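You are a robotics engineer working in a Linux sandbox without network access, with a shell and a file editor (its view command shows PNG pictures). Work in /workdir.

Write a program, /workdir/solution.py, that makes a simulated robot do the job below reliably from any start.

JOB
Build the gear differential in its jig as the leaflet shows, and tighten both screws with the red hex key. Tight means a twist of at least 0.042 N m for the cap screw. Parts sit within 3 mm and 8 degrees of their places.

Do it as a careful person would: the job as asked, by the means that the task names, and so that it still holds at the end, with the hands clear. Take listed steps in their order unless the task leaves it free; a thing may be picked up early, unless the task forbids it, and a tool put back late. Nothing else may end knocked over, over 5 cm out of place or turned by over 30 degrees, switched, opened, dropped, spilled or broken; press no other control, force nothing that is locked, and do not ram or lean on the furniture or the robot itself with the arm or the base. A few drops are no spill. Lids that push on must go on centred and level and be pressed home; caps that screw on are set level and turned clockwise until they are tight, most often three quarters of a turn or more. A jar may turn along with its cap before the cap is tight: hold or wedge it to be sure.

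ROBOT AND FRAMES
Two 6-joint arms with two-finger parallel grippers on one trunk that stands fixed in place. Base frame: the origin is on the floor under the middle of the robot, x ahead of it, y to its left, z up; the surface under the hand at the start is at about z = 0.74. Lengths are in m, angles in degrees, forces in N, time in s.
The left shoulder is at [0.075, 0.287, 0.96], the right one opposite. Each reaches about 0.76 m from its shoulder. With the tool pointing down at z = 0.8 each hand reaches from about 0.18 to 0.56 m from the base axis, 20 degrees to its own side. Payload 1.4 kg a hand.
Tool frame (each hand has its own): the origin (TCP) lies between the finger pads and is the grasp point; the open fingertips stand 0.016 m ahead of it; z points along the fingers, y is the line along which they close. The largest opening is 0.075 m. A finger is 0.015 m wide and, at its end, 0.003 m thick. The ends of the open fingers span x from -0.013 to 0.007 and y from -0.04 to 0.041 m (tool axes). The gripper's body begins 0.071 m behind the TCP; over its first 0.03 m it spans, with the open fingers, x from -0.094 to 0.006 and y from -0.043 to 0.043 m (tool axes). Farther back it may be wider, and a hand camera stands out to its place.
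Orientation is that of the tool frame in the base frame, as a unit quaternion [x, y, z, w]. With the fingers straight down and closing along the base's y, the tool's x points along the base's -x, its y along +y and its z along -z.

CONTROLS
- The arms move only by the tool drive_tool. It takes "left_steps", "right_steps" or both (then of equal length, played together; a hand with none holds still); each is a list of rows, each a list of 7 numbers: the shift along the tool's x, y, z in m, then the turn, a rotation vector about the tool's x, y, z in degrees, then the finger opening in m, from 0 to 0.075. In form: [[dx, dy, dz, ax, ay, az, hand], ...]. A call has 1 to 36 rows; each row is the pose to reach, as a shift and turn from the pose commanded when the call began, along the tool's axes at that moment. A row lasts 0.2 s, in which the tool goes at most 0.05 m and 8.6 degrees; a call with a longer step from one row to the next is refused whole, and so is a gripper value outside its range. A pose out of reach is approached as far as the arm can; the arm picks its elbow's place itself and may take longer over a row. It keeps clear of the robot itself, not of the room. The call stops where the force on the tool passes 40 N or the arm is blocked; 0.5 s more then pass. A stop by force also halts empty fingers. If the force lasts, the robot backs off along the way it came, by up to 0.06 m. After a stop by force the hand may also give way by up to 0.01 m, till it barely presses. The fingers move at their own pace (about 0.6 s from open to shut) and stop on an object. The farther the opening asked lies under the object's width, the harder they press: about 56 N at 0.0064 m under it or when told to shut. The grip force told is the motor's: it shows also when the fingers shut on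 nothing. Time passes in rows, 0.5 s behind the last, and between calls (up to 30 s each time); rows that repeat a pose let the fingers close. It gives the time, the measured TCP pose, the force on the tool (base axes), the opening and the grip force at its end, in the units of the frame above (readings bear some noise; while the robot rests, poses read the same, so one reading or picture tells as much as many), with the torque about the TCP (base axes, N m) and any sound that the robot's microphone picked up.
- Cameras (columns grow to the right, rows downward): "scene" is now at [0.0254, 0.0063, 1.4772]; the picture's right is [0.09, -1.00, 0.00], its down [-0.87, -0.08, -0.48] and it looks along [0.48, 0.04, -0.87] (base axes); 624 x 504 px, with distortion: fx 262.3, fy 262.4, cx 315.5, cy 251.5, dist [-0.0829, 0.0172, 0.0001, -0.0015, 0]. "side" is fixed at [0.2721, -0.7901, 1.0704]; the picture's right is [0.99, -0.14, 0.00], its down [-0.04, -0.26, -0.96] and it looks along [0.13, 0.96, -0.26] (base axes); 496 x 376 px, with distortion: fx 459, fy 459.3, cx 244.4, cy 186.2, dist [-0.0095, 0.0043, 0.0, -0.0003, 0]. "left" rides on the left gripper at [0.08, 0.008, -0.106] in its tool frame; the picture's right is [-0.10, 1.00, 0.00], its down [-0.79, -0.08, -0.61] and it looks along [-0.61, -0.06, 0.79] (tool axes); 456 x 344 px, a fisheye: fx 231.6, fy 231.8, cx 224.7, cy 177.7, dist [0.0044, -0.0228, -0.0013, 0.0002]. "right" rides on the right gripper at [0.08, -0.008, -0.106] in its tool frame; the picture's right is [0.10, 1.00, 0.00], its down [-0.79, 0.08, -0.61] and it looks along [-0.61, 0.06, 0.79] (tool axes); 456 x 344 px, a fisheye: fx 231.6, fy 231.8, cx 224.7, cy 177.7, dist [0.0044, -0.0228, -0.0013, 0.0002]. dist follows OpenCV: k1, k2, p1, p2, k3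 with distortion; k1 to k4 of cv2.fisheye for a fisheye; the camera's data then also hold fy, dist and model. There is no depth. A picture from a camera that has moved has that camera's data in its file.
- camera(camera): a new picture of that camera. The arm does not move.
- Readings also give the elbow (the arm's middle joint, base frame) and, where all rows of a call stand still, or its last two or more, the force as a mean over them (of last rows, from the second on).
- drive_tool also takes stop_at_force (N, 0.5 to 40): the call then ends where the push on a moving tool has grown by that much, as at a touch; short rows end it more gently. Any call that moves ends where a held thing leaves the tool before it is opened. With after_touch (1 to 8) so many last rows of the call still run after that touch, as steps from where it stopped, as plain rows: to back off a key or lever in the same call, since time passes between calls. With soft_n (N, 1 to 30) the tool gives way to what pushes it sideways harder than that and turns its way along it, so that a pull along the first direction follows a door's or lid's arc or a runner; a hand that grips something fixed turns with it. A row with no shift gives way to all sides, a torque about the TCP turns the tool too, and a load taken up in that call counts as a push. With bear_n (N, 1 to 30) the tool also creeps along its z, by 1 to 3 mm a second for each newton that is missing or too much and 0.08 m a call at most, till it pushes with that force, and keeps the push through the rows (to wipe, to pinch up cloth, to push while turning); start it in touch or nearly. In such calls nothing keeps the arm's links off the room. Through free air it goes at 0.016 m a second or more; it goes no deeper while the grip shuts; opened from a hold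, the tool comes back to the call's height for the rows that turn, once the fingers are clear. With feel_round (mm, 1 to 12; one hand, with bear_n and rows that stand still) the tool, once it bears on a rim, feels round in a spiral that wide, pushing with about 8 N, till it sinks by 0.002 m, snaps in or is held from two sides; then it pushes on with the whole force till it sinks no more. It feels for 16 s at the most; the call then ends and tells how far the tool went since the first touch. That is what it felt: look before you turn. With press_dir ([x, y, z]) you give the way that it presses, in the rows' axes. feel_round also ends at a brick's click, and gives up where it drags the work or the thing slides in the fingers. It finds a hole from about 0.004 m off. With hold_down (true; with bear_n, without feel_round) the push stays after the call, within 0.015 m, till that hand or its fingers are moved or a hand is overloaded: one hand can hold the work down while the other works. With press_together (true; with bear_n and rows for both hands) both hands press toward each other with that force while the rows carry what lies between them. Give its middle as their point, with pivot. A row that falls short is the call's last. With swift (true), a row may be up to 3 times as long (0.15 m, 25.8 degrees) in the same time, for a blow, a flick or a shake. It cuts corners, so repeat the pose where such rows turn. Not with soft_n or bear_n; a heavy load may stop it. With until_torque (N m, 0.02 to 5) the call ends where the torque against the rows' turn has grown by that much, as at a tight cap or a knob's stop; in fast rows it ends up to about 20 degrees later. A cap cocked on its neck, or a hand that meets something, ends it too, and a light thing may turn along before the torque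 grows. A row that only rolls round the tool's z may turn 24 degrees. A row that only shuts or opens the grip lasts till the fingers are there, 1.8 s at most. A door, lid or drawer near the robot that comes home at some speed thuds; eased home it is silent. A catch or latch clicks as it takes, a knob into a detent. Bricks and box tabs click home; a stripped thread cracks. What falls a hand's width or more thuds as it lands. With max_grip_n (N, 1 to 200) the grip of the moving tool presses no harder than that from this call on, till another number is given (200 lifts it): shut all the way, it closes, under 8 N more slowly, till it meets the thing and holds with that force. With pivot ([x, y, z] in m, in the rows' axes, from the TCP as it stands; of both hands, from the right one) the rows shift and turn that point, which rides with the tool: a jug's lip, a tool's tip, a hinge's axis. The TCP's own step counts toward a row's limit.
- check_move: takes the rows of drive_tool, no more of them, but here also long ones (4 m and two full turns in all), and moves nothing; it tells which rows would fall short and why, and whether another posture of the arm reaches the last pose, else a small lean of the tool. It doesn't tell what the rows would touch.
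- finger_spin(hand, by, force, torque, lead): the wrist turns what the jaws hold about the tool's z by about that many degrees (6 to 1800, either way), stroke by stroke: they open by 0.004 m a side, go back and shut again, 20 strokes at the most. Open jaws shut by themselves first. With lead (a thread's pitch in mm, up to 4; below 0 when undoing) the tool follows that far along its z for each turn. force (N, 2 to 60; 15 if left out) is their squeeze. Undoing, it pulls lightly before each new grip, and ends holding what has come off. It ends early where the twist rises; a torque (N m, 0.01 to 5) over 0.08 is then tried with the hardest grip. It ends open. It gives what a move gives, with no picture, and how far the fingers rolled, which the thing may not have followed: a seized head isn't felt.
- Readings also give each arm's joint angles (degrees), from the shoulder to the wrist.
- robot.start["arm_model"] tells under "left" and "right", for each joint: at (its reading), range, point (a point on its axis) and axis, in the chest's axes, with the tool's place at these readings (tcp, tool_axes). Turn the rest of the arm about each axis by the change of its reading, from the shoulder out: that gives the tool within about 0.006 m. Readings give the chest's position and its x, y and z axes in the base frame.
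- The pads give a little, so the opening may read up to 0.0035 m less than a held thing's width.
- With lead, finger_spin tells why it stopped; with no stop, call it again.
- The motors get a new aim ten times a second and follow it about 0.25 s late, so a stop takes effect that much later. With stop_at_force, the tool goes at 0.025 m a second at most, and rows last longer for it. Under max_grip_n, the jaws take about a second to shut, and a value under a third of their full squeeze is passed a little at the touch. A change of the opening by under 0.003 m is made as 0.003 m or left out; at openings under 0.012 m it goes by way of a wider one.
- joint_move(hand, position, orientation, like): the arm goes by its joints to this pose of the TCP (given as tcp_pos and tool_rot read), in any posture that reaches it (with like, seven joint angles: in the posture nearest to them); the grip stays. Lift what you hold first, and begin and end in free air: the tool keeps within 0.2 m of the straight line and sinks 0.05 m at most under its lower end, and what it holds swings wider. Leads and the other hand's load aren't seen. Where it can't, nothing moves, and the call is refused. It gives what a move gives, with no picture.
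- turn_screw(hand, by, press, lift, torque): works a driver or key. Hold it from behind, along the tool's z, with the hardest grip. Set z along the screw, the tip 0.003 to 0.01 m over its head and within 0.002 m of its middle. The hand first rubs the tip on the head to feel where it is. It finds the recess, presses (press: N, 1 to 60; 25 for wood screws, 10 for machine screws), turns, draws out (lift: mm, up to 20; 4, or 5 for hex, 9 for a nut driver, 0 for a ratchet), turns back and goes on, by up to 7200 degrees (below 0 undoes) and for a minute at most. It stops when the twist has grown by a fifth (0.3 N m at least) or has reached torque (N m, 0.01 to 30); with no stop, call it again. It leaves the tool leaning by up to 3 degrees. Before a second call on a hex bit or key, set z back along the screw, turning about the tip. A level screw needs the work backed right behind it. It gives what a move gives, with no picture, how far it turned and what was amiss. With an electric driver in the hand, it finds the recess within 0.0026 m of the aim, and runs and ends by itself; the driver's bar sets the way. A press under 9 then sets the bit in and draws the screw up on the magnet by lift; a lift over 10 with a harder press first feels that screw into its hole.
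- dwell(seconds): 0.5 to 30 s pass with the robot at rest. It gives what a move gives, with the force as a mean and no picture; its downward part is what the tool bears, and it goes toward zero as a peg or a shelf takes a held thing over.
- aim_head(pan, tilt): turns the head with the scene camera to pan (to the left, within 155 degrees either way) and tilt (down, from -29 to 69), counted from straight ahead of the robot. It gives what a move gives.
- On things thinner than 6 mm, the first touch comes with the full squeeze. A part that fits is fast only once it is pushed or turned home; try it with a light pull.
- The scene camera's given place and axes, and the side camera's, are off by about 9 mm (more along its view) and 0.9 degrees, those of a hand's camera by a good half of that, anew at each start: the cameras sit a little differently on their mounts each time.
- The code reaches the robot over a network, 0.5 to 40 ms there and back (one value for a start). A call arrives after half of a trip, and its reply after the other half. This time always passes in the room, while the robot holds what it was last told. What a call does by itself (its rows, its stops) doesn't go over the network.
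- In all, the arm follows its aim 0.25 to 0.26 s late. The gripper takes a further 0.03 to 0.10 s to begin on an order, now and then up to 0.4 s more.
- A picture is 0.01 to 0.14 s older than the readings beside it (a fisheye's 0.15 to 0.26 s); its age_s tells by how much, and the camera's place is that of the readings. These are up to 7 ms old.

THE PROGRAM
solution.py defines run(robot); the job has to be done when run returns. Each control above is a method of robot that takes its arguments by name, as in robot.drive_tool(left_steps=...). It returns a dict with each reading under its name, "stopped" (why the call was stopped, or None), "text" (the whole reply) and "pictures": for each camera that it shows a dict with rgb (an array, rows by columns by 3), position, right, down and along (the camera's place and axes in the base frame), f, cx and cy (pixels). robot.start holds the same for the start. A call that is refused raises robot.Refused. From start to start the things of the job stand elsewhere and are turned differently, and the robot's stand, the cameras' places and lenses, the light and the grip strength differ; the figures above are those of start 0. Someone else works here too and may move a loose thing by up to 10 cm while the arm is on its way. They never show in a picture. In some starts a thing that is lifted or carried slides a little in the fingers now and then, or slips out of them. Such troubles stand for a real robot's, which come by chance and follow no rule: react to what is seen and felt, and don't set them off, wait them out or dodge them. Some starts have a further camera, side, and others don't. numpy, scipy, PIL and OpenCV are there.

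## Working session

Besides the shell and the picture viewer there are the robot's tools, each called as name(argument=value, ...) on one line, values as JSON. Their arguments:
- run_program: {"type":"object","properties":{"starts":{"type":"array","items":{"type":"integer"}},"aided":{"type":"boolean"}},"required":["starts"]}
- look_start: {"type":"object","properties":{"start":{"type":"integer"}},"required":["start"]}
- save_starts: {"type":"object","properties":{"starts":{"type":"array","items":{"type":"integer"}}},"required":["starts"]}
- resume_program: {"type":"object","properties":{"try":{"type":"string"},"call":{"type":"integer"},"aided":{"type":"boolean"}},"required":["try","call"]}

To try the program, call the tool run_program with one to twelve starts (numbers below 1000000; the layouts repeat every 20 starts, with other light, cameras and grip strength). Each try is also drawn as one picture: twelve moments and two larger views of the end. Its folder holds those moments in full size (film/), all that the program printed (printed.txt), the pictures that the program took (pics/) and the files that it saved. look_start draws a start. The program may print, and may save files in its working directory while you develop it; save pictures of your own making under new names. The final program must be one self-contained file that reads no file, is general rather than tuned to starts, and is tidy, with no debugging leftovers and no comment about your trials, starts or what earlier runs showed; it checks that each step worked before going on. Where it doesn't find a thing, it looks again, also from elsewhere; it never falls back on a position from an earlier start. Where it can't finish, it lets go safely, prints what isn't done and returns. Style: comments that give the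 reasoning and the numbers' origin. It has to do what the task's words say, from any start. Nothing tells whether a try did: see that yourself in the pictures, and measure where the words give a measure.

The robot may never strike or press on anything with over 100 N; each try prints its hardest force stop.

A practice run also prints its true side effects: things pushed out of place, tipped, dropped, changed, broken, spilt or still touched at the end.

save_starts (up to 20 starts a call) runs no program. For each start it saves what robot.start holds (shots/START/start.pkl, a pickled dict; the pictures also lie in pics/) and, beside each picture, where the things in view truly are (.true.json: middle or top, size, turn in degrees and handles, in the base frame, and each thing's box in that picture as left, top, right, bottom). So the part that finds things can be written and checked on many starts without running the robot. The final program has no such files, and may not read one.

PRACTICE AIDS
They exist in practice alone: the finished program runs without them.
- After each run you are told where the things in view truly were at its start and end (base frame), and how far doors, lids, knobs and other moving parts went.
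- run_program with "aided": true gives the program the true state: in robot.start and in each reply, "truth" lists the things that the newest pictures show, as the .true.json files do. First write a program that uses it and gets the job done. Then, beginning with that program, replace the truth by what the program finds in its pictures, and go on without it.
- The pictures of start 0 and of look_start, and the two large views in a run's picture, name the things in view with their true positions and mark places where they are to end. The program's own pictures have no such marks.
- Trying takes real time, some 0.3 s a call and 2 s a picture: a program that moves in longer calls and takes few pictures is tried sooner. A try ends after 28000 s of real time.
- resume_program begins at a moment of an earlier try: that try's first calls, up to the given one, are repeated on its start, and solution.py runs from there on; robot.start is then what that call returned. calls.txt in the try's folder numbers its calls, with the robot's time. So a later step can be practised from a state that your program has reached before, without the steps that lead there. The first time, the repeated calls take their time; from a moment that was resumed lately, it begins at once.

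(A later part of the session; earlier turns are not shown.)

```bash
cd /workdir; python3 ks.py 038_start122 | sed 's/ hv[^ ]* rd[^ ]*//' | tail -12 | cut -c1-150; sed -n '/CHECKPOINT key drop/,$p' runs/038_start122/out.txt | grep -v "look\|settle" | cut -c1-170 | head -24; echo; sed -n '/CHECKPOINT case/,$p' runs/038_start124/out.txt | grep -v " look\|settle" | cut -c1-170 | head -24
```

```text
observed [-0.9 -1.4 0.6 -0.8 0.6 0.1] at point [-0.7 -1. 0.6]
observed [-0.2 0. -0.2 -0. 0.1 -0.4] at point [-0.2 0. -0.2]
sweep first screw right [312. 132.]
19 a314/317 t-5.5 s-0.5,0.0 OFF -0.2,0.5,-2.3 | 2.9,-0.7,0.0 lag 1.9 c10/119/0 r64/89/0
=== CHECKPOINT first screw tight call 636 t 1132.0 real 2352 cpu 172 MB 315
=== CHECKPOINT key drop call 636 t 1132.0 real 2352 cpu 172 MB 315
crept 0.95 [-0.7 1.7 -1.2] 853
observed [ 0.9 -3.3 -3.4 -1.9 -0.7 0.5] at point [ 0.9 -3.3 -3.4]
observed [ 1.3 -5.6 0.7 -3.7 -0.9 0.6] at point [ 1.3 -5.5 0.7]
observed [ 0.5 -0.4 0.5 0. -0.4 0.3] at point [ 0.5 -0.4 0.5]
DEV ABORT
Traceback (most recent call last):
=== CHECKPOINT key drop call 636 t 1132.0 real 2352 cpu 172 MB 315
   crept 0.95 [-0.7  1.7 -1.2] 853
   observed [ 0.9 -3.3 -3.4 -1.9 -0.7  0.5] at point [ 0.9 -3.3 -3.4]
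   hover 0 [ 1.3 -0.4 36.6  0.6 -0.8 -0.7]
 touch [-0.3 -0.6 33.9  0.6 -0.3 -0.8]
 down [ 0.   0.6 33.8  0.5 -0.2 -0.1] [ 0.2 -0.4  5.4]
   observed [ 1.3 -5.6  0.7 -3.7 -0.9  0.6] at point [ 1.3 -5.5  0.7]
   hover 1 [ 1.3 -0.4 37.9 -0.4 -0.2 -2.4]
 touch [-0.8 -0.7 34.  -0.3  0.4 -2.5]
 down [ 0.1 -0.3 34.2 -0.1 -0.3  0.1] [-1.9 -0.7  3.2]
   hover 2 [ 1.8  0.3 38.1 -1.1  0.4 -2.4]
 touch [-0.3  0.3 34.3 -1.1  1.1 -2.4]
 down [ 0.8  1.6 34.3  0.7  0.  -0.1] [ 0.3 -1.7  6.5]
   hover 3 [ 0.4 -0.7 38.7 -0.3  0.4 -2.8]
 touch [-1.9 -0.6 34.3 -0.3  1.1 -2.7]
 down [-0.8  0.3 34.4  0.4  0.1 -0. ] [ 1.6 -0.9  5.5]
   hover 4 [ 1.4  0.6 38.7 -0.6  0.2 -2.1]
 touch [-0.9  1.1 33.7 -0.5  1.  -2.1]
 down [ 0.   2.2 34.   0.6  0.1  0.1] [ 1.4 -0.1  6.7]
   hover 5 [ 1.2 -0.6 38.2 -0.7  0.4 -3.4]
 touch [-1.2 -0.4 34.1 -0.7  1.1 -3.3]
 down [ 0.1  0.3 34.2  0.3 -0.  -0.1] [ 1.6 -1.   4.9]
   hover 6 [ 0.5 -0.  37.4  0.   0.7 -4.1]
 touch [-1.1 -0.3 34.2  0.   1.2 -4.1]

=== CHECKPOINT case call 100 t 219.9 real 637 cpu 90 MB 311
     pose 0.82 0.77 5 4.6 [ 442.6 -195.   757.3] tilt 0 rest -0.1
     pose 0.82 0.77 5 4.6 [ 442.6 -195.   757.3] tilt 0 rest -0.1
     pose 0.82 0.77 5 4.6 [ 442.6 -195.   757.3] tilt 0 rest -0.1
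     pose 0.82 0.77 5 4.6 [ 442.6 -195.   757.3] tilt 0 rest -0.1
   spot gasket [ 454. -213.  757.] 0.4
   spot gasket [ 427. -180.  757.] 0.37
  THING gasket found 1.10 [ 444.5 -199.9  757.3] tilt 0 yaw 1 | truth [-0.5 -0.1  0.7] tilt 0 yaw -89
plan gasket right 3.63 [ 12.  38. 104.  26. -13. -34.] [ 29.  59.  52.  54.  -7. -17.] 0.07 bend 90 39 lean 20 [ 3.   0.  14.5] to [503. -25. 810.] tilt 0
gripped 0.0535 [-0.4 -0.5 -0.5  0.2  0.2  0.3]
in hand 0.0535 [-0.9  0.2 -0.2  0.2  0.   0.1]
   hover 0 [ 0.8  0.3  8.9  0.4 -0.1  0.2]
 touch [-0.3 -0.3  5.3  0.1  0.2  0.2]
 down [ 0.9  0.9  5.5  0.3 -0.3  0.2] [2.2 0.9 1.3]
   observed [-0.  -0.   0.3 -1.4 -0.   0.1] at point [-0.  -0.1  0.3]
   hover 1 [ 0.7  0.5  7.4 -0.   0.5 -0.3]
 touch [-0.7 -0.1  5.7 -0.3  0.7 -0.3]
 down [ 2.   0.7  6.2  0.3 -0.5  0.2] [0.1 0.4 0.8]
   hover 2 [ 1.1  0.7  6.9  0.2 -0.2  0.1]
 touch [ 0.5  0.1  5.9  0.1 -0.1  0. ]
 down [ 2.5  1.6  5.8  0.5 -0.6  0.1] [1.3 0.6 0.6]
   watch 0.44 0.55 [ 0.  -0.2  0.3 -1.8  0.2  0.1] None 
   watch 0.41 0.54 [ 0.  -0.1  0.4 -2.3  0.2  0.2] None 
   hover 3 [ 0.2  0.1  7.7  0.2  0.  -0.3]
```

```bash
cd /workdir; sed -n '/CHECKPOINT ring/,$p' runs/038_start130/out.txt | grep -v " look\|settle\|spot\|pose\|rest" | cut -c1-190 | head -40; echo; sed -n '/CHECKPOINT stock/,/CHECKPOINT gasket/p' runs/038_start138/out.txt | grep -v " look\|settle\|spot\|pose\|rest" | cut -c1-190 | head -70
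```

```text
=== CHECKPOINT ring call 185 t 377.2 real 881 cpu 159 MB 426
  THING first screw found 1.15 [ 378.6 -295.7  747.8] tilt 0 yaw -1 | truth [ 0.4 -0.3  1.2] tilt 0 yaw 40
plan first screw right 1.46 [  3.  29. 121.  22.  -2. -27.] [ 46.  55.  55.  63.  -5. -43.] 0.023 bend 108 41 lean 10 [ 0. -0. 13.] to [398.  37. 806.] tilt 0
gripped 0.0054 [ 0.1  0.4  0.2  0.3 -0.1 -0.4]
   watch 0.78 0.90 [ 1.1  0.5  0.3  2.3 -4.3  0. ] None 
in hand 0.0054 [ 0.2 -0.   0.  -0.1  0.2 -0.4]
   watch 0.65 0.88 [ 0.2  1.9 -0.3  5.6  0.  -0. ] (np.int64(308), np.float64(0.9058441558441559)) SLIP
   watch 0.64 0.84 [-0.5 -0.3  0.7  0.1  0.6  0. ] (np.int64(395), np.float64(0.6708860759493671)) SLIP
   observed [-0.1 -0.1  0.5  0.2  0.4  0. ] at point [-0.1 -0.1  0.5]
   hover 0 [ 0.7  0.5 11.4  0.5  0.2  0.7]
 touch [-0.5 -0.5  8.   0.2  0.4  0.7]
 down [-0.3  0.2  8.4 -0.1 -0.3 -0.3] [2.  3.1 5. ]
   observed [ 0.1  0.8 -1.   0.4 -0.1  0. ] at point [ 0.1  0.8 -1. ]
   hover 1 [ 0.6  0.7 12.3  0.2 -0.4  0.8]
 touch [-0.5 -0.5  7.1 -0.4  0.2  0.8]
 down [-0.   0.   7.7  0.  -0.2 -0.2] [2.6 3.1 3. ]
   hover 2 [ 1.2  0.8 12.8  0.4 -0.  -2.6]
 touch [-0.4 -0.3  7.1 -0.1  0.4 -2.7]
 down [-0.2  0.1  7.6 -0.1  0.1 -0.1] [1.3 0.8 2.3]
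   watch 0.61 0.77 [-0.1 -0.2  0.1 -0.1 -0.   0. ] (np.int64(99), np.float64(0.6161616161616161)) SLIP
   observed [ 0.2  0.8 -0.9 -0.1 -0.1  0. ] at point [ 0.2  0.8 -0.9]
   hover 3 [-0.3  0.5 11.4  0.1  0.5  2.8]
 touch [-1.7 -0.6  6.5 -0.4  0.9  2.8]
 down [-0.8  0.1  7.2  0.2 -0.1 -0.3] [2.3 2.3 2.6]
   watch 0.63 0.74 [-0.4  0.5  2.6  1.8  0.4  0. ] None 
   hover 4 [ 0.6  1.  11.1  0.1  0.   2.3]
 touch [-0.9 -0.1  6.3 -0.3  0.4  2.2]
 down [ 0.   1.6  6.8  0.2 -0.3 -0.1] [2.6 1.6 3.9]
   watch 0.62 0.78 [-0.3 -0.5  0.1  0.   0.   0. ] (np.int64(347), np.float64(0.6311239193083573)) SLIP
   observed [-0.   0.4  0.2  1.9  0.1  0. ] at point [-0.   0.4  0.2]
the first screw sits askew in the fingers, and the arm would have to stretch too far; trying again
   watch 0.68 0.78 [-0.7 -0.7  0.8 -2.1  1.1  0. ] None 
   watch 0.58 0.69 [-0.6 -0.7  0.6 -2.7  1.5  0. ] None 
   set down [-2.6 -3.5 -2.5 -1.1  0.7 -0.4]
  THING first screw found 0.82 [256.9  31.7 747.3] tilt 128 yaw -127 | truth [ 0.1 -1.7 -4.3] tilt 83 yaw 120 BAD
no grip on the first screw; trying again
  THING first screw found 0.85 [256.8  31.7 747.3] tilt 128 yaw -126 | truth [ 0.2 -1.7 -4.3] tilt 83 yaw 120 BAD
no grip on the first screw; trying again
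  THING first screw found 0.84 [256.9  31.6 747.1] tilt 126 yaw -125 | truth [ 0.1 -1.6 -4.1] tilt 83 yaw 120 BAD
Stopped, as no grip on the first screw. Not done: first screw, first screw tight, key drop, key back

=== CHECKPOINT stock call 29 t 63.8 real 235 cpu 72 MB 316
  THING case found 0.80 [456.   50.6 766. ] tilt 89 yaw 5 | truth [-1.   0.4  1. ] tilt 90 yaw -175
plan case right 3.76 [ 33.  46. 101.  -7. -38. -54.] [ 67.  57.  85.  50.  37. -67.] 0.07 bend 88 71 lean 40 [ 0. -0.  8.] to [350.  -0. 740.] tilt 0
   relocate 0.52 0.0
gripped 0.053 [-0.5 -0.3  0.7 -1.4 -0.9 -1. ]
in hand 0.053 [ 0.4 -0.1  0.7 -0.9 -1.9 -0.2]
  THING case found 0.63 [472.2  56.3 765.5] tilt 86 yaw 66 | truth [-1.2 -0.3  1.5] tilt 90 yaw -100
  THING case found 0.71 [472.4  56.2 766.1] tilt 86 yaw 62 | truth [-1.4 -0.2  0.9] tilt 90 yaw -100
plan case left 8.96 [-28.  62.  57.  54.   1. -23.] [-48.  54.  73.  51.  -2.  -8.] 0.07 bend 43 59 lean 90 [ 0. -0.  8.] to [333.  14. 767.] tilt 90
gripped 0.053 [-0.3  0.1 -0.5 -1.  -1.6 -0.2]
in hand 0.053 [-0.4 -0.1 -0.3 -0.4  1.6  0.3]
   set down [-2.2 -0.7 -1.5  0.3 -0.7 -0.5]
  THING case found 0.75 [347.1  -0.4 765.3] tilt 88 yaw 126 | truth [-2.1 -0.6  0.7] tilt 87 yaw 120
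plan case right 3.26 [ 50.  28. 142. -42.   7.   6.] [ 63.  65.  65.  69.  27. -51.] 0.07 bend 128 51 lean 40 [ 0. -0.  8.] to [349.   2. 741.] tilt 5
gripped 0.0528 [ 0.2  0.1  0.8  0.  -0.2  0.1]
in hand 0.0528 [ 0.5 -0.1  0.3 -0.4  0.3  0.3]
   set down [-2.5  0.8 -1.5  0.5  0.7 -0.2]
  THING case found 0.98 [342.   -3.5 761.1] tilt 0 yaw 134 | truth [-1.  -0.5  0.9] tilt 0 yaw 135
plan case right 0.66 [43. 47. 86. 44. -1. 44.] [ 36.  62.  50.  65.  -1. -98.] 0.07 bend 72 37 lean 0 [ 0. -0.  8.] to [511. -23. 769.] tilt 0
gripped 0.0528 [ 0.3  0.8  0.6 -0.2 -0.5 -0.1]
in hand 0.0528 [ 0.4  0.   0.7 -0.   0.8 -0.1]
   hover 0 [ 0.4  0.9 15.   0.  -0.3  0.1]
 touch [-0.4  0.3 10.2  0.   0.   0.1]
 down [ 0.3  0.9  3.7  0.  -0.1 -0.1] [ 0.8  1.3 -0.6]
   home [  0.5   0.7  -0.4  -0.2  -0.1 179.9] [ 1.4  1.1 -0.4]
   inspect 0: 0.61 [-0.3  0.  -0.2 -0.   0.5  0.1] off [ 0.1 -0.3 -0.3]
  THING case placed [505.2 -30.3 790.4] tilt 0 yaw 90 | truth [-0.2  0.3  0.6] tilt 0 yaw -90
=== CHECKPOINT case call 195 t 501.2 real 1150 cpu 237 MB 316
  THING gasket found 0.99 [ 410.1 -181.2  757. ] tilt 0 yaw 1 | truth [-0.1 -0.8  1. ] tilt 0 yaw -89
plan gasket right 1.86 [18. 42. 97. 38. -1.  3.] [ 27.  59.  51.  66.  -1. 102.] 0.07 bend 83 37 lean 0 [ 0.   0.  13.5] to [511. -24. 810.] tilt 0
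gripped 0.053 [-0.3 -0.1 -0.8 -0.2  0.4  0.2]
   watch 0.40 0.76 [-0.4 -0.1 -2.1 -1.8  4.9  0.3] (np.int64(695), np.float64(0.45179856115107914)) 
in hand 0.053 [-0.2 -0.2 -0.9 -0.1 -0.7  0.8]
   watch 0.41 0.66 [-0.1  0.4 -1.8  6.   2.1  0.7] (np.int64(644), np.float64(0.41459627329192544)) 
   watch 0.29 0.59 [-0.   0.5 -1.6  6.3  2.1  0.6] (np.int64(655), np.float64(0.3816793893129771)) 
   watch 0.29 0.59 [ 0.   0.4 -1.9  6.2  2.   0.5] (np.int64(659), np.float64(0.38391502276176026)) 
   watch 0.27 0.53 [-0.   0.6 -1.6  6.4  1.9  0.1] (np.int64(656), np.float64(0.3628048780487805)) 
   watch 0.27 0.53 [-0.1  0.6 -1.5  6.6  1.8  0.1] (np.int64(657), np.float64(0.3622526636225266)) 
   hover 0 [ 0.7  0.2  8.9  0.2 -0.3  0.3]
 touch [ 0.2 -0.3  6.1  0.  -0.1  0.3]
 down [ 1.2 -0.   6.4  0.1 -0.2  0.1] [1.8 0.6 2.3]
   watch 0.21 0.59 [ 0.   0.4 -1.5  1.3  0.1  0.3] (np.int64(595), np.float64(0.5126050420168067)) 
   watch 0.21 0.58 [ 0.   0.4 -1.5  1.4  0.1  0.3] (np.int64(599), np.float64(0.5108514190317195)) 
   watch 0.21 0.58 [ 0.   0.4 -1.5  1.3  0.1  0.1] (np.int64(597), np.float64(0.5226130653266332)) 
   watch 0.21 0.58 [-0.   0.5 -1.4  1.3  0.2  0.1] (np.int64(604), np.float64(0.5215231788079471)) 
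   watch 0.23 0.57 [-0.3  1.  -0.5 -0.2 -0.5  0.3] (np.int64(556), np.float64(0.5863309352517986)) SLIP
   observed [ 0.3  0.1 -2.2  0.5  0.3  0.3] at point [ 0.3  0.1 -2.2]
   hover 1 [ 0.7  0.4  6.9  0.3 -0.5 -0.2]
 touch [-0.2 -0.1  3.1  0.  -0.1 -0.2]
 down [0.9 0.4 4.2 0.  0.  0.2] [0.7 1.3 1.9]
   home [   0.9    0.4    4.2   -0.     0.1 -179.8] [0.7 1.3 1.9]
   inspect 0: 0.67 [-0.2  0.3  2.3 -2.  -5.8  2.7] off [-0.2  1.   2.9]
  THING gasket placed [505.6 -29.7 808.1] tilt 0 yaw 90 | truth [-0.6 -0.3  2.9] tilt 7 yaw -177 BAD
   inspect 0: 0.66 [-0.2  0.2  1.9 -1.8 -5.5  2.5] off [-0.3  0.9  2.9]
  THING gasket placed [505.5 -29.7 808.4] tilt 0 yaw 90 | truth [-0.5 -0.3  2.6] tilt 7 yaw -177 BAD
the gasket does not sit right; trying again
plan gasket right 4.08 [ 38.  56.  59.  59.   4. -99.] [ 36.  61.  47.  68.  -1. -98.] 0.07 bend 45 33 lean 0 [-0.  -0.  14.5] to [511. -24. 810.] tilt 0
gripped 0.0535 [-0.  -0.2  0.2 -0.4  0.3  0.1]
in hand 0.0535 [-0.7  0.2  0.3  0.9  1.1  0.2]
   hover 0 [ 0.4  0.4  9.7 -0.1  0.1  0.1]
 touch [-1.4 -0.7  3.  -0.4  0.8  0. ]
 down [0.1 0.2 2.5 0.1 0.  0.1] [-0.7 -0.5 -0.2]
   home [0.1 0.2 2.5 0.1 0.  0.1] [-0.7 -0.5 -0.2]
   inspect 0: 0.74 [ 0.2  0.1 -0.1 -0.6  1.4  0.3] off [-0.   0.3 -0.1]
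  THING gasket placed [505.4 -30.2 807.4] tilt 0 yaw 90 | truth [-0.4  0.2  0.6] tilt 0 yaw -180
=== CHECKPOINT gasket call 308 t 690.7 real 1481 cpu 266 MB 316
```

```bash
cd /workdir; sed -n '/CHECKPOINT key drop/,$p' runs/038_start122/out.txt | grep -v "settle" | cut -c1-150 | grep -B3 "observed" | head -30;  sed -n '/CHECKPOINT key drop/,$p' runs/038_start122/out.txt | grep  " down" | cut -c1-70| tail -12;  grep -A12 "^ feel  314  317" runs/038_start122/out.txt | tail -14 | cut -c1-150; sed -n '/CHECKPOINT key drop/,$p' runs/038_start133/out.txt | grep "observed\|hover\|down" | cut -c1-100
```

```text
 look 642 right flange board 0.94 
 look 644 left ring 0.39|jig 0.73|flange board 0.95|case 0.18|key 0.81 [ 0.4 -2.2 -3.8 -1.9 -1.   0.7] v2.8 m6 
 look 645 right flange board 0.94 
   observed [ 0.9 -3.3 -3.4 -1.9 -0.7  0.5] at point [ 0.9 -3.3 -3.4]
--
 look 655 right flange board 0.94 
 look 657 left jig 0.59|ring 0.51|flange board 0.95|case 0.40|key 0.79 [ 0.7 -3.   0.5 -3.7 -1.   0.8] v2.9 m5 
 look 658 right flange board 0.94 
   observed [ 1.3 -5.6  0.7 -3.7 -0.9  0.6] at point [ 1.3 -5.5  0.7]
--
 look 743 right flange board 0.93 
 look 745 left jig 0.56|ring 0.51|flange board 0.95|case 0.57|key 0.74 [ 0.1 -0.4  0.6  0.1 -0.5  0.4] v2.8 m1 
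 look 746 right flange board 0.94 
   observed [ 0.5 -0.4  0.5  0.  -0.4  0.3] at point [ 0.5 -0.4  0.5]
 down [ 0.   0.6 33.8  0.5 -0.2 -0.1] [ 0.2 -0.4  5.4]
 down [ 0.1 -0.3 34.2 -0.1 -0.3  0.1] [-1.9 -0.7  3.2]
 down [ 0.8  1.6 34.3  0.7  0.  -0.1] [ 0.3 -1.7  6.5]
 down [-0.8  0.3 34.4  0.4  0.1 -0. ] [ 1.6 -0.9  5.5]
 down [ 0.   2.2 34.   0.6  0.1  0.1] [ 1.4 -0.1  6.7]
 down [ 0.1  0.3 34.2  0.3 -0.  -0.1] [ 1.6 -1.   4.9]
 down [-0.1  1.  34.4  0.2 -0.1  0.2] [ 0.7 -0.8  5.2]
 down [ 1.   0.3 34.4  0.1 -0.3  0.1] [-0.6  0.9  4.1]
 down [ 0.6  1.4 34.8  0.3  0.1  0.1] [ 0.8 -0.6  5. ]
 down [-1.  -0.4 34.8  0.7  0.   0.2] [ 0.6 -1.9  5.3]
 down [ 0.4  1.6 34.7  0.2 -0.2  0.1] [ 1.  -1.1  5.6]
 down [ 1.2 -0.5 34.7  0.2 -0.1  0.1] [ 0.7 -1.8  4.9]
 feel  314  317 top -5.5 shift [-0.5  0.   0. ] hover [0.3 0.7 2.6] read [-0.8  0.2 -3.2] off [-0.2  0.5 -2.3] drift [-0.3  0.1  0. ]
     284 [ 2.1 -0.9 -0.1] lag 1.01 ex 0.75 in [-1.6 -2.4  2.8] [ 0.09 -0.01  0.1 ]
     272 [ 2.1 -0.8 -0. ] lag 1.34 ex 1.07 in [-1.7 -3.3  3.4] [ 0.04 -0.04  0.22]
     260 [ 2.5 -0.6  0. ] lag 1.65 ex 1.44 in [-1.3 -2.2  2.7] [ 0.08 -0.1   0.26]
     248 [ 2.9 -0.7  0. ] lag 1.93 ex 1.72 in [-2.5 -2.6  4.5] [-0.08 -0.17  0.32]
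   misses 0 run 0.97
    truth [('cap', 0.81, 119.0, 0), ('red', 0.864, 89.0, 0)]
   inspect 0: 0.69 [ 0.3 -0.9 -0.3 -2.3 -0.4 -1.6] off [-1.2  0.4 -1.1]
=== CHECKPOINT first screw tight call 636 t 1132.0 real 2352 cpu 172 MB 315
=== CHECKPOINT key drop call 636 t 1132.0 real 2352 cpu 172 MB 315
 look 639 right flange board 0.94 
   crept 0.95 [-0.7  1.7 -1.2] 853
 look 641 right flange board 0.94 
   observed [-0.2  3.8 -0.8  2.7  0.1  0.1] at point [-0.2  3.8 -0.8]
   hover 0 [ 1.3  0.3 38.3  0.4 -0.2  2.3]
 down [-0.2  0.2 34.1  0.1  0.2 -0.2] [ 0.8 -0.3  5.7]
   observed [ 1.  -6.   0.4 -3.8 -0.7  0.1] at point [ 1.  -6.   0.4]
   hover 1 [ 1.4  0.1 36.5 -0.1 -0.2 -1.1]
 down [ 0.7  0.1 34.2 -0.1  0.1 -0.3] [-0.6  0.   6.2]
   hover 2 [ 2.1  0.6 39.  -0.1  0.1 -1.2]
 down [ 0.3  0.7 34.4 -0.1 -0.1  0.2] [-0.7  0.6  2.9]
   hover 3 [ 0.8 -0.3 37.8 -0.  -0.1 -0.3]
 down [ 0.5  0.2 33.9 -0.  -0.5  0.1] [0.8 0.7 0.8]
   hover 4 [ 1.3  1.  38.8  0.  -0.1 -0.7]
 down [-0.3  0.1 34.4 -0.1 -0.1 -0.1] [-0.1  0.5  4.3]
   hover 5 [ 1.2 -0.3 37.3 -0.  -0.1  2. ]
 down [ 0.1 -1.2 29.  -0.1 -0.2  0. ] [-0.4  0.   0.3]
```

```bash
cd /workdir; ls; wc -l src/*; cat build.sh go.py; nproc
```

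```text
__pycache__
aid.py
build.sh
ct.sh
ds.py
ed.py
exp1.py
exp10.py
exp11.py
exp12.py
exp13.py
exp14.py
exp15.py
exp2.py
exp3.py
exp34.py
exp35.py
exp4.py
exp40.py
exp5.py
exp6.py
exp7.py
exp8.py
exp9.py
ft.sh
geo.json
geo3.pkl
geofit.py
go.py
jl.py
ks.py
ks.sh
lib.py
mk.sh
mks.py
mont.py
old
pics
pr.sh
q1.py
q2.py
runs
sel.py
shots
show.py
solution.py
sq.sh
src
src_ctx6
src_ctx8
src_ctx9
start0
t1.py
t10.py
t11.py
t12.py
t13.py
t14.py
t15.py
t16.py
t17.py
t18.py
t19.py
t2.py
t20.py
t21.py
t22.py
t23.py
t24.py
t25.py
t26.py
t27.py
t3.py
t30.py
t31.py
t32.py
t33.py
t34.py
t35.py
t36.py
t37.py
t38.py
t39.py
t4.py
t40.py
t41.py
t42.py
t43.py
t44.py
t45.py
t46.py
t47.py
t48.py
t49.py
t5.py
t6.py
t7.py
t8.py
t9.py
tr.py
up.py
view
   143 src/a_base.py
   208 src/b_shape.py
    71 src/c_models.py
   222 src/d_view.py
   100 src/dev.py
   218 src/e_world.py
   230 src/f_motion.py
   235 src/g_cell.py
   391 src/h_find.py
   141 src/i_stock.py
   393 src/j_handle.py
   221 src/k_fit.py
   335 src/l_key.py
    77 src/m_job.py
  2985 total
#!/bin/bash
# build.sh exp.py : dev build ; build.sh : final build
cd /workdir
if [ -n "$1" ]; then cat src/[a-z]_*.py src/dev.py "$@" > solution.py
else cat src/[a-z]_*.py | grep -v '#dev' > solution.py; fi
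python3 -m py_compile solution.py
ATTEMPTS=4
_att=Builder.attempt
def _attempt(self,step,*a):
    try: return _att(self,step,*a)
    except Trouble as t:
        if isinstance(t,Spoilt) or not (a and a[0] in SCREWS+('bearing',)): raise
        print('SKIPPED',a,t);self.recover()
        if a[0] not in self.things: self.world.put(Thing(a[0],SHAPES[KIND[a[0]]],self.seat(a[0])),spread(1,1))
Builder.attempt=_attempt
_run=run
def run(robot):
    import traceback
    try: _run(Rec(robot))
    except Exception: print(traceback.format_exc());raise
_put=Rec.put
def _put2(s,name,k,r):
    _put(s,name,k,r)
    if s.t>2600: print('DEV ABORT');raise SystemError('too long')
Rec.put=_put2
2
```

```bash
cd /workdir; cat src/l_key.py
```

```text
# ---------------------------------------------------------------------------- tightening

SCREW_RUN = 4.5 * MM  # from the start of its thread to tight
THREAD = 0.7 * MM / (2 * math.pi)  # advance per radian
SOCKET = 2.7 * MM  # its depth
SIXTH = 60 * RAD  # the key fits the socket again after this turn,
PLAY = 9 * RAD  # give or take this
# The wrist gives by a degree for each 0.175 N m, and that lag is read more surely than the torque. This much of
# it, twice running, is four times the twist that is asked for and a third of what the thread bears.
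TIGHT = 1.1 * RAD


class Thread:
    """What has been felt of one screw.

    No camera shows its socket, so `odds` tells how likely each of the PLACES is for its middle, against where the
    screw is thought to be, together with each of the PHASES as a heading at which the key fits it.
    """

    PLACES = 0.25 * MM * (np.stack(np.indices((25, 25)), -1) - 12)
    PHASES = np.arange(30) * 2 * RAD

    def __init__(self):
        self.odds = self.near(np.zeros(2), 0.4 * MM) * np.ones(len(self.PHASES))
        self.top, self.felt = 0, False  # the head's height against its first; whether it has been felt lately
        self.drift = np.zeros(3)  # how far from its aim the key tends to land
        self.turned = 0
        self.lags = []  # (heading, lag) of the turning key; a loose screw leaves only the arm's own friction
        self.strained = 0  # how often in a row the lag has been that of a tight screw
        self.doubted = False

    def run(self):
        """The share of its way that the screw has gone, by the count of its turns."""
        return self.turned * THREAD / SCREW_RUN

    def usual(self, angle):
        near = [lag for at, lag in self.lags if abs(wrap(at - angle)) < 16 * RAD]
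        return min(np.median(near), 0.8 * RAD) if len(near) > 2 else 0.3 * RAD

    def near(self, place, width):
        return np.exp(-0.5 * (norm(self.PLACES - place[:2], axis=-1, keepdims=True) / width) ** 2)

    def suits(self, angle):
        return 1 / (1 + (wrap(self.PHASES - angle, SIXTH) / PLAY) ** 6)

    def blurred(self, mm, degrees):
        """The odds after a chance change of that size, with a fiftieth left for anything else."""
        odds = gaussian_filter(self.odds, (4 * mm, 4 * mm, degrees / 2), mode=("constant", "constant", "wrap"))
        anywhere = self.near(np.zeros(2), 1.2 * MM) * np.ones(len(self.PHASES))
        return odds / odds.sum() + 0.02 * anywhere / anywhere.sum()

    def offer(self, ends):
        """The heading and the shift at which the key is likeliest to go in, with a long stroke ahead of it."""
        angles = ends[0] + 4 * RAD - (ends[0] + 4 * RAD - self.PHASES) % SIXTH
        worth = self.blurred(0.6, 4) @ self.suits(self.PHASES[:, None]) * (angles - ends[1] + 1.5 * SIXTH)
        i, j, k = np.unravel_index(worth.argmax(), worth.shape)
        return angles[k], np.r_[self.PLACES[i, j], 0]

    def missed(self, off, angle):
        """Takes in that the key stayed on the head. The socket would have taken it from about 0.7 mm off."""
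        self.odds = self.blurred(0.1, 0) * (1 - 0.85 * self.near(off, 0.6 * MM) * self.suits(angle))
        self.top += off[2] * (0.7 if off[2] > 0 else 0.25)

    def entered(self, off, angle):
        self.odds = self.blurred(0.1, 0) * self.near(off, 0.35 * MM) * self.suits(angle)
        self.top += 0.3 * (off[2] + SOCKET)

    def followed(self, start, end, inside):
        """Takes in a stroke. A loose screw mostly goes with the key as it sat; else it trails by the play."""
        odds = np.roll(self.blurred(0.2, 2 if inside else 60), round((end - start) / self.PHASES[1]), -1)
        trailing = np.exp(-0.5 * (wrap(self.PHASES - end - PLAY, SIXTH) / (3 * RAD)) ** 2)
        self.odds = 0.79 * odds + odds.sum(-1, keepdims=True) * (0.15 * trailing / trailing.sum() + 0.06 / len(trailing))


class Tightener(Fitter):
    """Works the screws with the key: strokes, with the key lifted out and turned back between them."""

    def __init__(self, robot):
        super().__init__(robot)
        self.threads = {name: Thread() for name in SCREWS}
        self.planned = {}  # the stroke on each screw that the key was taken for

    def head(self, name):
        """The top of a screw, as far as it has been run down."""
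        return apply(self.seat(name), SHAPES["screw"].hi * Z) + self.threads[name].top * Z

    def sweep(self, hand, grip, name, margin, careful=False):
        """The headings (start, end) of the longest stroke of whole sixths that a hand can make on a screw, or None."""
        top, fine = self.head(name), []
        for angle in np.arange(0, 360, 5) * RAD:
            low, high = (hand.joints_for(frame(top + up * Z, rz(angle)) @ grip, margin) for up in (-0.005, 0.008))
            fine.append(low is not None and high is not None and abs(low[4]) < 70 * RAD
                        and min(low[2], high[2]) - hand.chain.crank > SHAKY + margin / 2
                        and (not careful or self.room(hand, low, None, None, ("key", "left", "right"), 0.007) > 0.005))
        count, first = max((len(list(itertools.takewhile(bool, (fine * 2)[i:i + 72]))), i) for i in range(72))
        middle, half = (first + (count - 1) / 2) * 5 * RAD - RAD, (count - 2) // 12 * SIXTH / 2
        return (middle + half, middle - half) if half > 0 else None

    def key_hand(self):
        return self.world.grips["key"][0] if "key" in self.world.grips else None

    def berth(self, hand, grip, taken):
        """The best way to put the key back that was `taken` at a pose: its cost, and its turn as a fold of its seat.

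        The pictures can't tell the handle's ends apart, so the seat may be counted from the other one.
        """
        ways, half = [], 0.5 * (math.cos(heading(taken) - heading(self.seat("key"))) < 0)
        for twist in (0, 15, -15):
            T = lifted(self.seat("key", half + twist / 360), self.fits["key"].drop) @ grip
            ways.append((self.strain(hand, lifted(T, 0.028), T, lifted(T, 0.045)) + abs(twist) / 30, half + twist / 360))
        return min(ways)

    def fetch_key(self):
        """Takes the key with the lean that gives the longest strokes on both screws. Returns the hand."""
        key, rated = self.study("key"), {}
        if "key" not in self.fits:
            board = self.things["flange board"]
            self.fits["key"] = Fit(board.name, spot(*KEY_TUBE, 7.9) @ frame(R=rz(heading(key.T) - heading(board.T))), 1, [35.5], 10)
        if key.T[2, 2] < 0.7:
            self.put_in("key")
            key = self.study("key")

        def lengths(hand, grip):
            """The strokes on both screws, then those with a wider margin and the key a little askew."""
            way = hand, *grip[2, :3].round(3)
            if way not in rated:
                rated[way] = [-np.diff(self.sweep(hand, grip @ frame(R=ry(askew * RAD)), name, margin * RAD) or (0, 0))[0]
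                              for askew, margin in ((0, 5), (-4, 8), (4, 8)) for name in SCREWS]
            return rated[way]

        def uses(hand, grip):
            twist = wrap(math.atan2(-grip[0, 1], grip[1, 1]), math.pi)
            square = frame(R=rz(-twist)) @ grip
            cost, fold = self.berth(hand, square, key.T)
            if cost < math.inf and all(lengths(hand, square)[:2]):
                cost += 3 * abs(twist) + sum(1.5 / max(length, 0.5) for length in lengths(hand, square))
                yield cost, lifted(self.seat("key", fold), self.fits["key"].drop) @ square @ inv(grip)

        plans = [plan for plan in (self.plan(key, hold, uses) for hold in (HOLDS["key"], TWISTED_KEY)) if plan]
        if not plans:
            raise Trouble("no grip on the key reaches the screws")
        plan = min(plans, key=lambda plan: plan.cost)
        self.planned = dict(zip(SCREWS, lengths(plan.hand, plan.grip)))
        print("strokes", np.round(np.array(lengths(plan.hand, plan.grip)) / RAD), [round(p.cost, 1) for p in plans], plan.hold is TWISTED_KEY)  #dev
        self.take(key, plan)
        return plan.hand

    def return_key(self):
        hand = self.key_hand()
        if hand:
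            self.insert(hand, "key", self.berth(hand, inv(self.load(hand)[1]), self.homes["key"])[1])
            self.inspect(hand, "key")
        elif not self.sits(self.study("key")):
            self.put_in("key")

    def keyed(self, hand, tip, angle):
        """The tool's pose with the key upright, at that heading and with its tip at that point."""
        return frame(tip, rz(angle)) @ inv(self.load(hand)[1])

    def swing(self, hand, tip, angle, ends):
        """Takes the key round to a heading between the `ends` of its stroke, with its tip at that point."""
        middle = np.mean(ends)
        angles = np.linspace(middle + wrap(heading(self.things["key"].T) - middle), angle, 30)
        *way, goal = (self.keyed(hand, tip, between) for between in angles)
        # After a slide in the fingers, the present heading may be out of reach for an upright key.
        way = itertools.dropwhile(lambda T: hand.joints_for(T, 1.5 * RAD) is None, way)
        hand.glide(hand.follow([*way, goal]), 0.04)

    def gauge(self, hand, name):
        """Measures the key in the fingers, over a screw, and returns the ends of the stroke that it allows.

        The other hand sees it from the side only, so it is shown to it at two headings.
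        """
        def ends():
            found = self.sweep(hand, inv(self.load(hand)[1]), name, 4.5 * RAD, True)
            if not found or found[0] - found[1] < min(2 * SIXTH, self.planned[name] - SIXTH) - RAD:
                self.return_key()
                raise Trouble(f"the key, as it sat in the fingers, had no room to turn the {name}")
            return found

        tip, stroke = self.head(name) + 0.009 * Z, ends()
        low, high = (self.keyed(hand, tip + up * Z, np.mean(stroke)) for up in (0, 0.025))
        if norm(self.things["key"].T[:3, 3] - tip) > 0.03:
            self.park(self.other(hand))
            self.travel(hand, low if hand.joints_for(high, SHAKY / 4) is None else high)
            self.watch(hand)
            hand.slide(self.keyed(hand, tip, np.mean(stroke)), 0.01)
        else:
            self.swing(hand, tip, np.mean(stroke), stroke)
        self.observe(hand, tip + 0.03 * Z)
        stroke = ends()
        self.swing(hand, tip, stroke[0], stroke)
        self.observe(hand, tip + 0.03 * Z, 0.1)
        print("sweep", name, hand.name, np.round(np.array(stroke) / RAD))  #dev
        return stroke

    def feel(self, hand, name, shift, angle, ends, height=2.2 * MM):
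        """Sets the key down on a screw, off its middle by `shift`, from `height` over it.

        Returns where its tip then is against the head, and its heading, unless it has slid in the fingers.
        The readings miss how the arm gives under a push, by 1 to 2 mm, so a picture has to tell.
        """
        key, thread, world = self.things["key"], self.threads[name], self.world
        self.swing(hand, self.head(name) + shift + (height + 0.003) * Z, angle, ends)
        self.watch(hand)
        if hand.unsure:
            return None, None
        aim = self.head(name) + shift - thread.drift
        self.hover(hand, self.keyed(hand, aim, angle), np.zeros(3), np.r_[0.25 * MM, 0.25 * MM, 0.7 * MM, RAD, RAD, 2 * RAD], height)
        over = key.T[:3, 3] - aim  #dev
        hand.touch_down(key.T[:3, 3], key.T[2, 3] - aim[2] + 1.8 * MM, 3, 2)
        read = key.T[:3, 3] - self.head(name)  #dev
        before = world.state()
        world.shake(hand, 0.25)
        self.unsettle(0.2)
        view = self.look(hand)
        off, facing = key.T[:3, 3] - self.head(name), heading(key.T)
        world.restore(before)
        self.watch(hand, view=view)
        print(" feel %4.0f %4.0f" % (angle / RAD, (angle + wrap(facing - angle)) / RAD), "top %.1f" % (thread.top * 1e3), "shift", (shift * 1e3).round(1), "hover", (over * 1e3).round(1), "read", (read * 1e3).round(1), "off", (off * 1e3).round(1), "drift", (thread.drift * 1e3).round(1))  #dev
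        return off, facing

    def draw(self, hand, name, clear=0.002):
        """Lifts the key straight off a screw."""
        clear += self.head(name)[2]
        for _ in range(3):
            if self.things["key"].T[2, 3] < clear:
                hand.slide(lifted(hand.tool(), clear + 0.0025 - self.things["key"].T[2, 3]), 0.004, False)

    def lag(self, hand, angle):
        """How far the key is short of a heading.

        A tip that is held to one side also turns the wrist, but not about the line from the tip to the wrist.
        """
        key = self.things["key"]
        line = apply(hand.tool(), -hand.chain.tip) - key.T[:3, 3]
        return rotvec(key.T[:3, :3] @ rz(-angle)) @ line / line[2]

    def stroke(self, hand, name, off, angle, end):
        """Turns the key, in the socket at `off` from the head, from one heading to another or until the screw is tight.

        Returns whether it stayed in the socket.
        """
        key, thread = self.things["key"], self.threads[name]
        start, depth = heading(key.T), key.T[2, 3] - self.head(name)[2]
        step, inside, lags = SIXTH / 2, True, []
        while inside and thread.strained < 2 and angle > end + RAD:
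            step = angle - end if angle - step < end + 8 * RAD else step
            tip = np.r_[(self.head(name) + off)[:2], key.T[2, 3]]
            hand.press_round(self.keyed(hand, tip, angle), tip, 0, -step, 4)
            angle, thread.turned, thread.top = angle - step, thread.turned + step, thread.top - THREAD * step
            moved = key.T[:3, 3] - self.head(name) - np.r_[off[:2], depth]
            # The arm's errors change by up to 5 mm along a stroke.
            inside = abs(moved[2] - 0.3 * MM) < 1.9 * MM and norm(moved[:2]) < 8 * MM
            lags.append((angle, self.lag(hand, angle)))
            # A screw that can't be down yet has to resist twice as hard to count as tight.
            excess = (lags[-1][1] - thread.usual(angle)) / (1 if thread.run() > 0.7 else 2)
            thread.strained = thread.strained + 1 if excess > TIGHT else 0
            step = 12 * RAD if excess > TIGHT / 2 else SIXTH / 2
            print("    %4.0f" % (angle / RAD), (moved * 1e3).round(1), "lag %.2f ex %.2f" % (lags[-1][1] / RAD, excess / RAD), "in" * int(inside), hand.force, hand.torque)  #dev
        thread.lags += lags
        thread.followed(start, heading(key.T), inside)
        # The twist is taken off before the key is drawn, or it would lift the case with it.
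        back = 2 * RAD + 3 * np.clip(self.lag(hand, angle), 0, 2.5 * RAD) + PLAY * (thread.strained > 0)
        hand.press_round(hand.tool(), key.T[:3, 3], 0, back, 0)
        self.unsettle(0.2 if thread.strained == 0 else 1.5)
        return inside

    def release(self, hand, name):
        """Draws the key from a tight screw, at first by less than the case sits in the jig, as it may stick there."""
        key, world = self.things["key"], self.world
        for wiggle in (6, -12, 15, 0):
            self.draw(hand, name, 0.004)
            view, before = self.picture(hand), world.state()
            view.last = {}  #dev
            self.steady(hand, view, [self.things[mark] for mark in MARKS])
            view.own = hand.body()[:1]
            score, ring, _ = self.appraise(self.things["ring"], [view])
            stuck = score > 0.3 and ring.centre()[2] > self.things["ring"].centre()[2] + 2.4 * MM
            world.restore(before)
            if not stuck:
                return
            print("   STUCK")  #dev
            hand.touch_down(key.T[:3, 3], key.T[2, 3] - self.head(name)[2] + SOCKET, 3)
            hand.press_round(hand.tool(), key.T[:3, 3], 0, wiggle * RAD, 1)
            hand.stir(key.T[:3, 3], 1.5, 0)
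        raise Trouble(f"the key sticks in the {name}")

    def tighten(self, name):
        """Runs a screw down until it is tight.

        Nothing shows whether the key is in the socket but its height, so it first feels for the rim of the head.
        """
        hand, thread = self.key_hand() or self.fetch_key(), self.threads[name]
        thread.strained = misses = patience = 0
        most = max(thread.run(), 0.85) + 0.25
        while thread.strained < 2:
            if misses > 36 or thread.run() > most:
                raise Trouble(f"the {name} does not get tight")
            if hand.unsure or patience <= 0:
                ends, patience = self.gauge(hand, name), 9
                thread.odds = thread.blurred(0.5, 1)
            angle, shift = thread.offer(ends)
            if not thread.felt:
                thread.top = -min(thread.run(), 1) * SCREW_RUN
                shift = 1.8 * MM * unit((self.head(name) - self.things["ring"].centre()) * [1, 1, 0])
            off, facing = self.feel(hand, name, shift, angle, ends, 2.2 * MM if thread.felt else 4 * MM)
            misses, patience = misses + 1, patience - 1
            if hand.unsure:
                patience = 0
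            elif off[2] < -SOCKET - 1.1 * MM or off[2] < -SOCKET / 2 and norm(off[:2]) > 2.8 * MM:
                # It went down beside the head.
                thread.felt, patience = False, 0 if norm(off[:2]) < 3.5 * MM else patience
            elif not thread.felt:
                thread.top, thread.felt = thread.top + max(-1.5 * MM, off[2]), True
            elif off[2] > -SOCKET / 2:
                thread.missed(off, facing)
                thread.drift[:2] += 0.25 * (off - shift)[:2].clip(-MM, MM)
                thread.drift, thread.felt = thread.drift.clip(-MM, MM), patience > 0
            else:
                thread.entered(off, facing)
                thread.felt = self.stroke(hand, name, off, angle, ends[1] - 2 * RAD)
                misses, patience = (0, 6) if thread.felt else (misses, 0)
            if thread.strained < 2:
                self.draw(hand, name)
            print("   misses %d run %.2f" % (misses, thread.run()))  #dev
            dev_screw(self, name)  #dev
        self.release(hand, name)
        hand.withdraw(lifted(hand.tool(), 0.025))
        if thread.run() < 0.7 and not thread.doubted:
            thread.doubted, thread.felt = True, False
            raise Trouble(f"the {name} binds while it stands high")
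        self.things[name].T = lifted(self.things[name].T, -SCREW_RUN)
```

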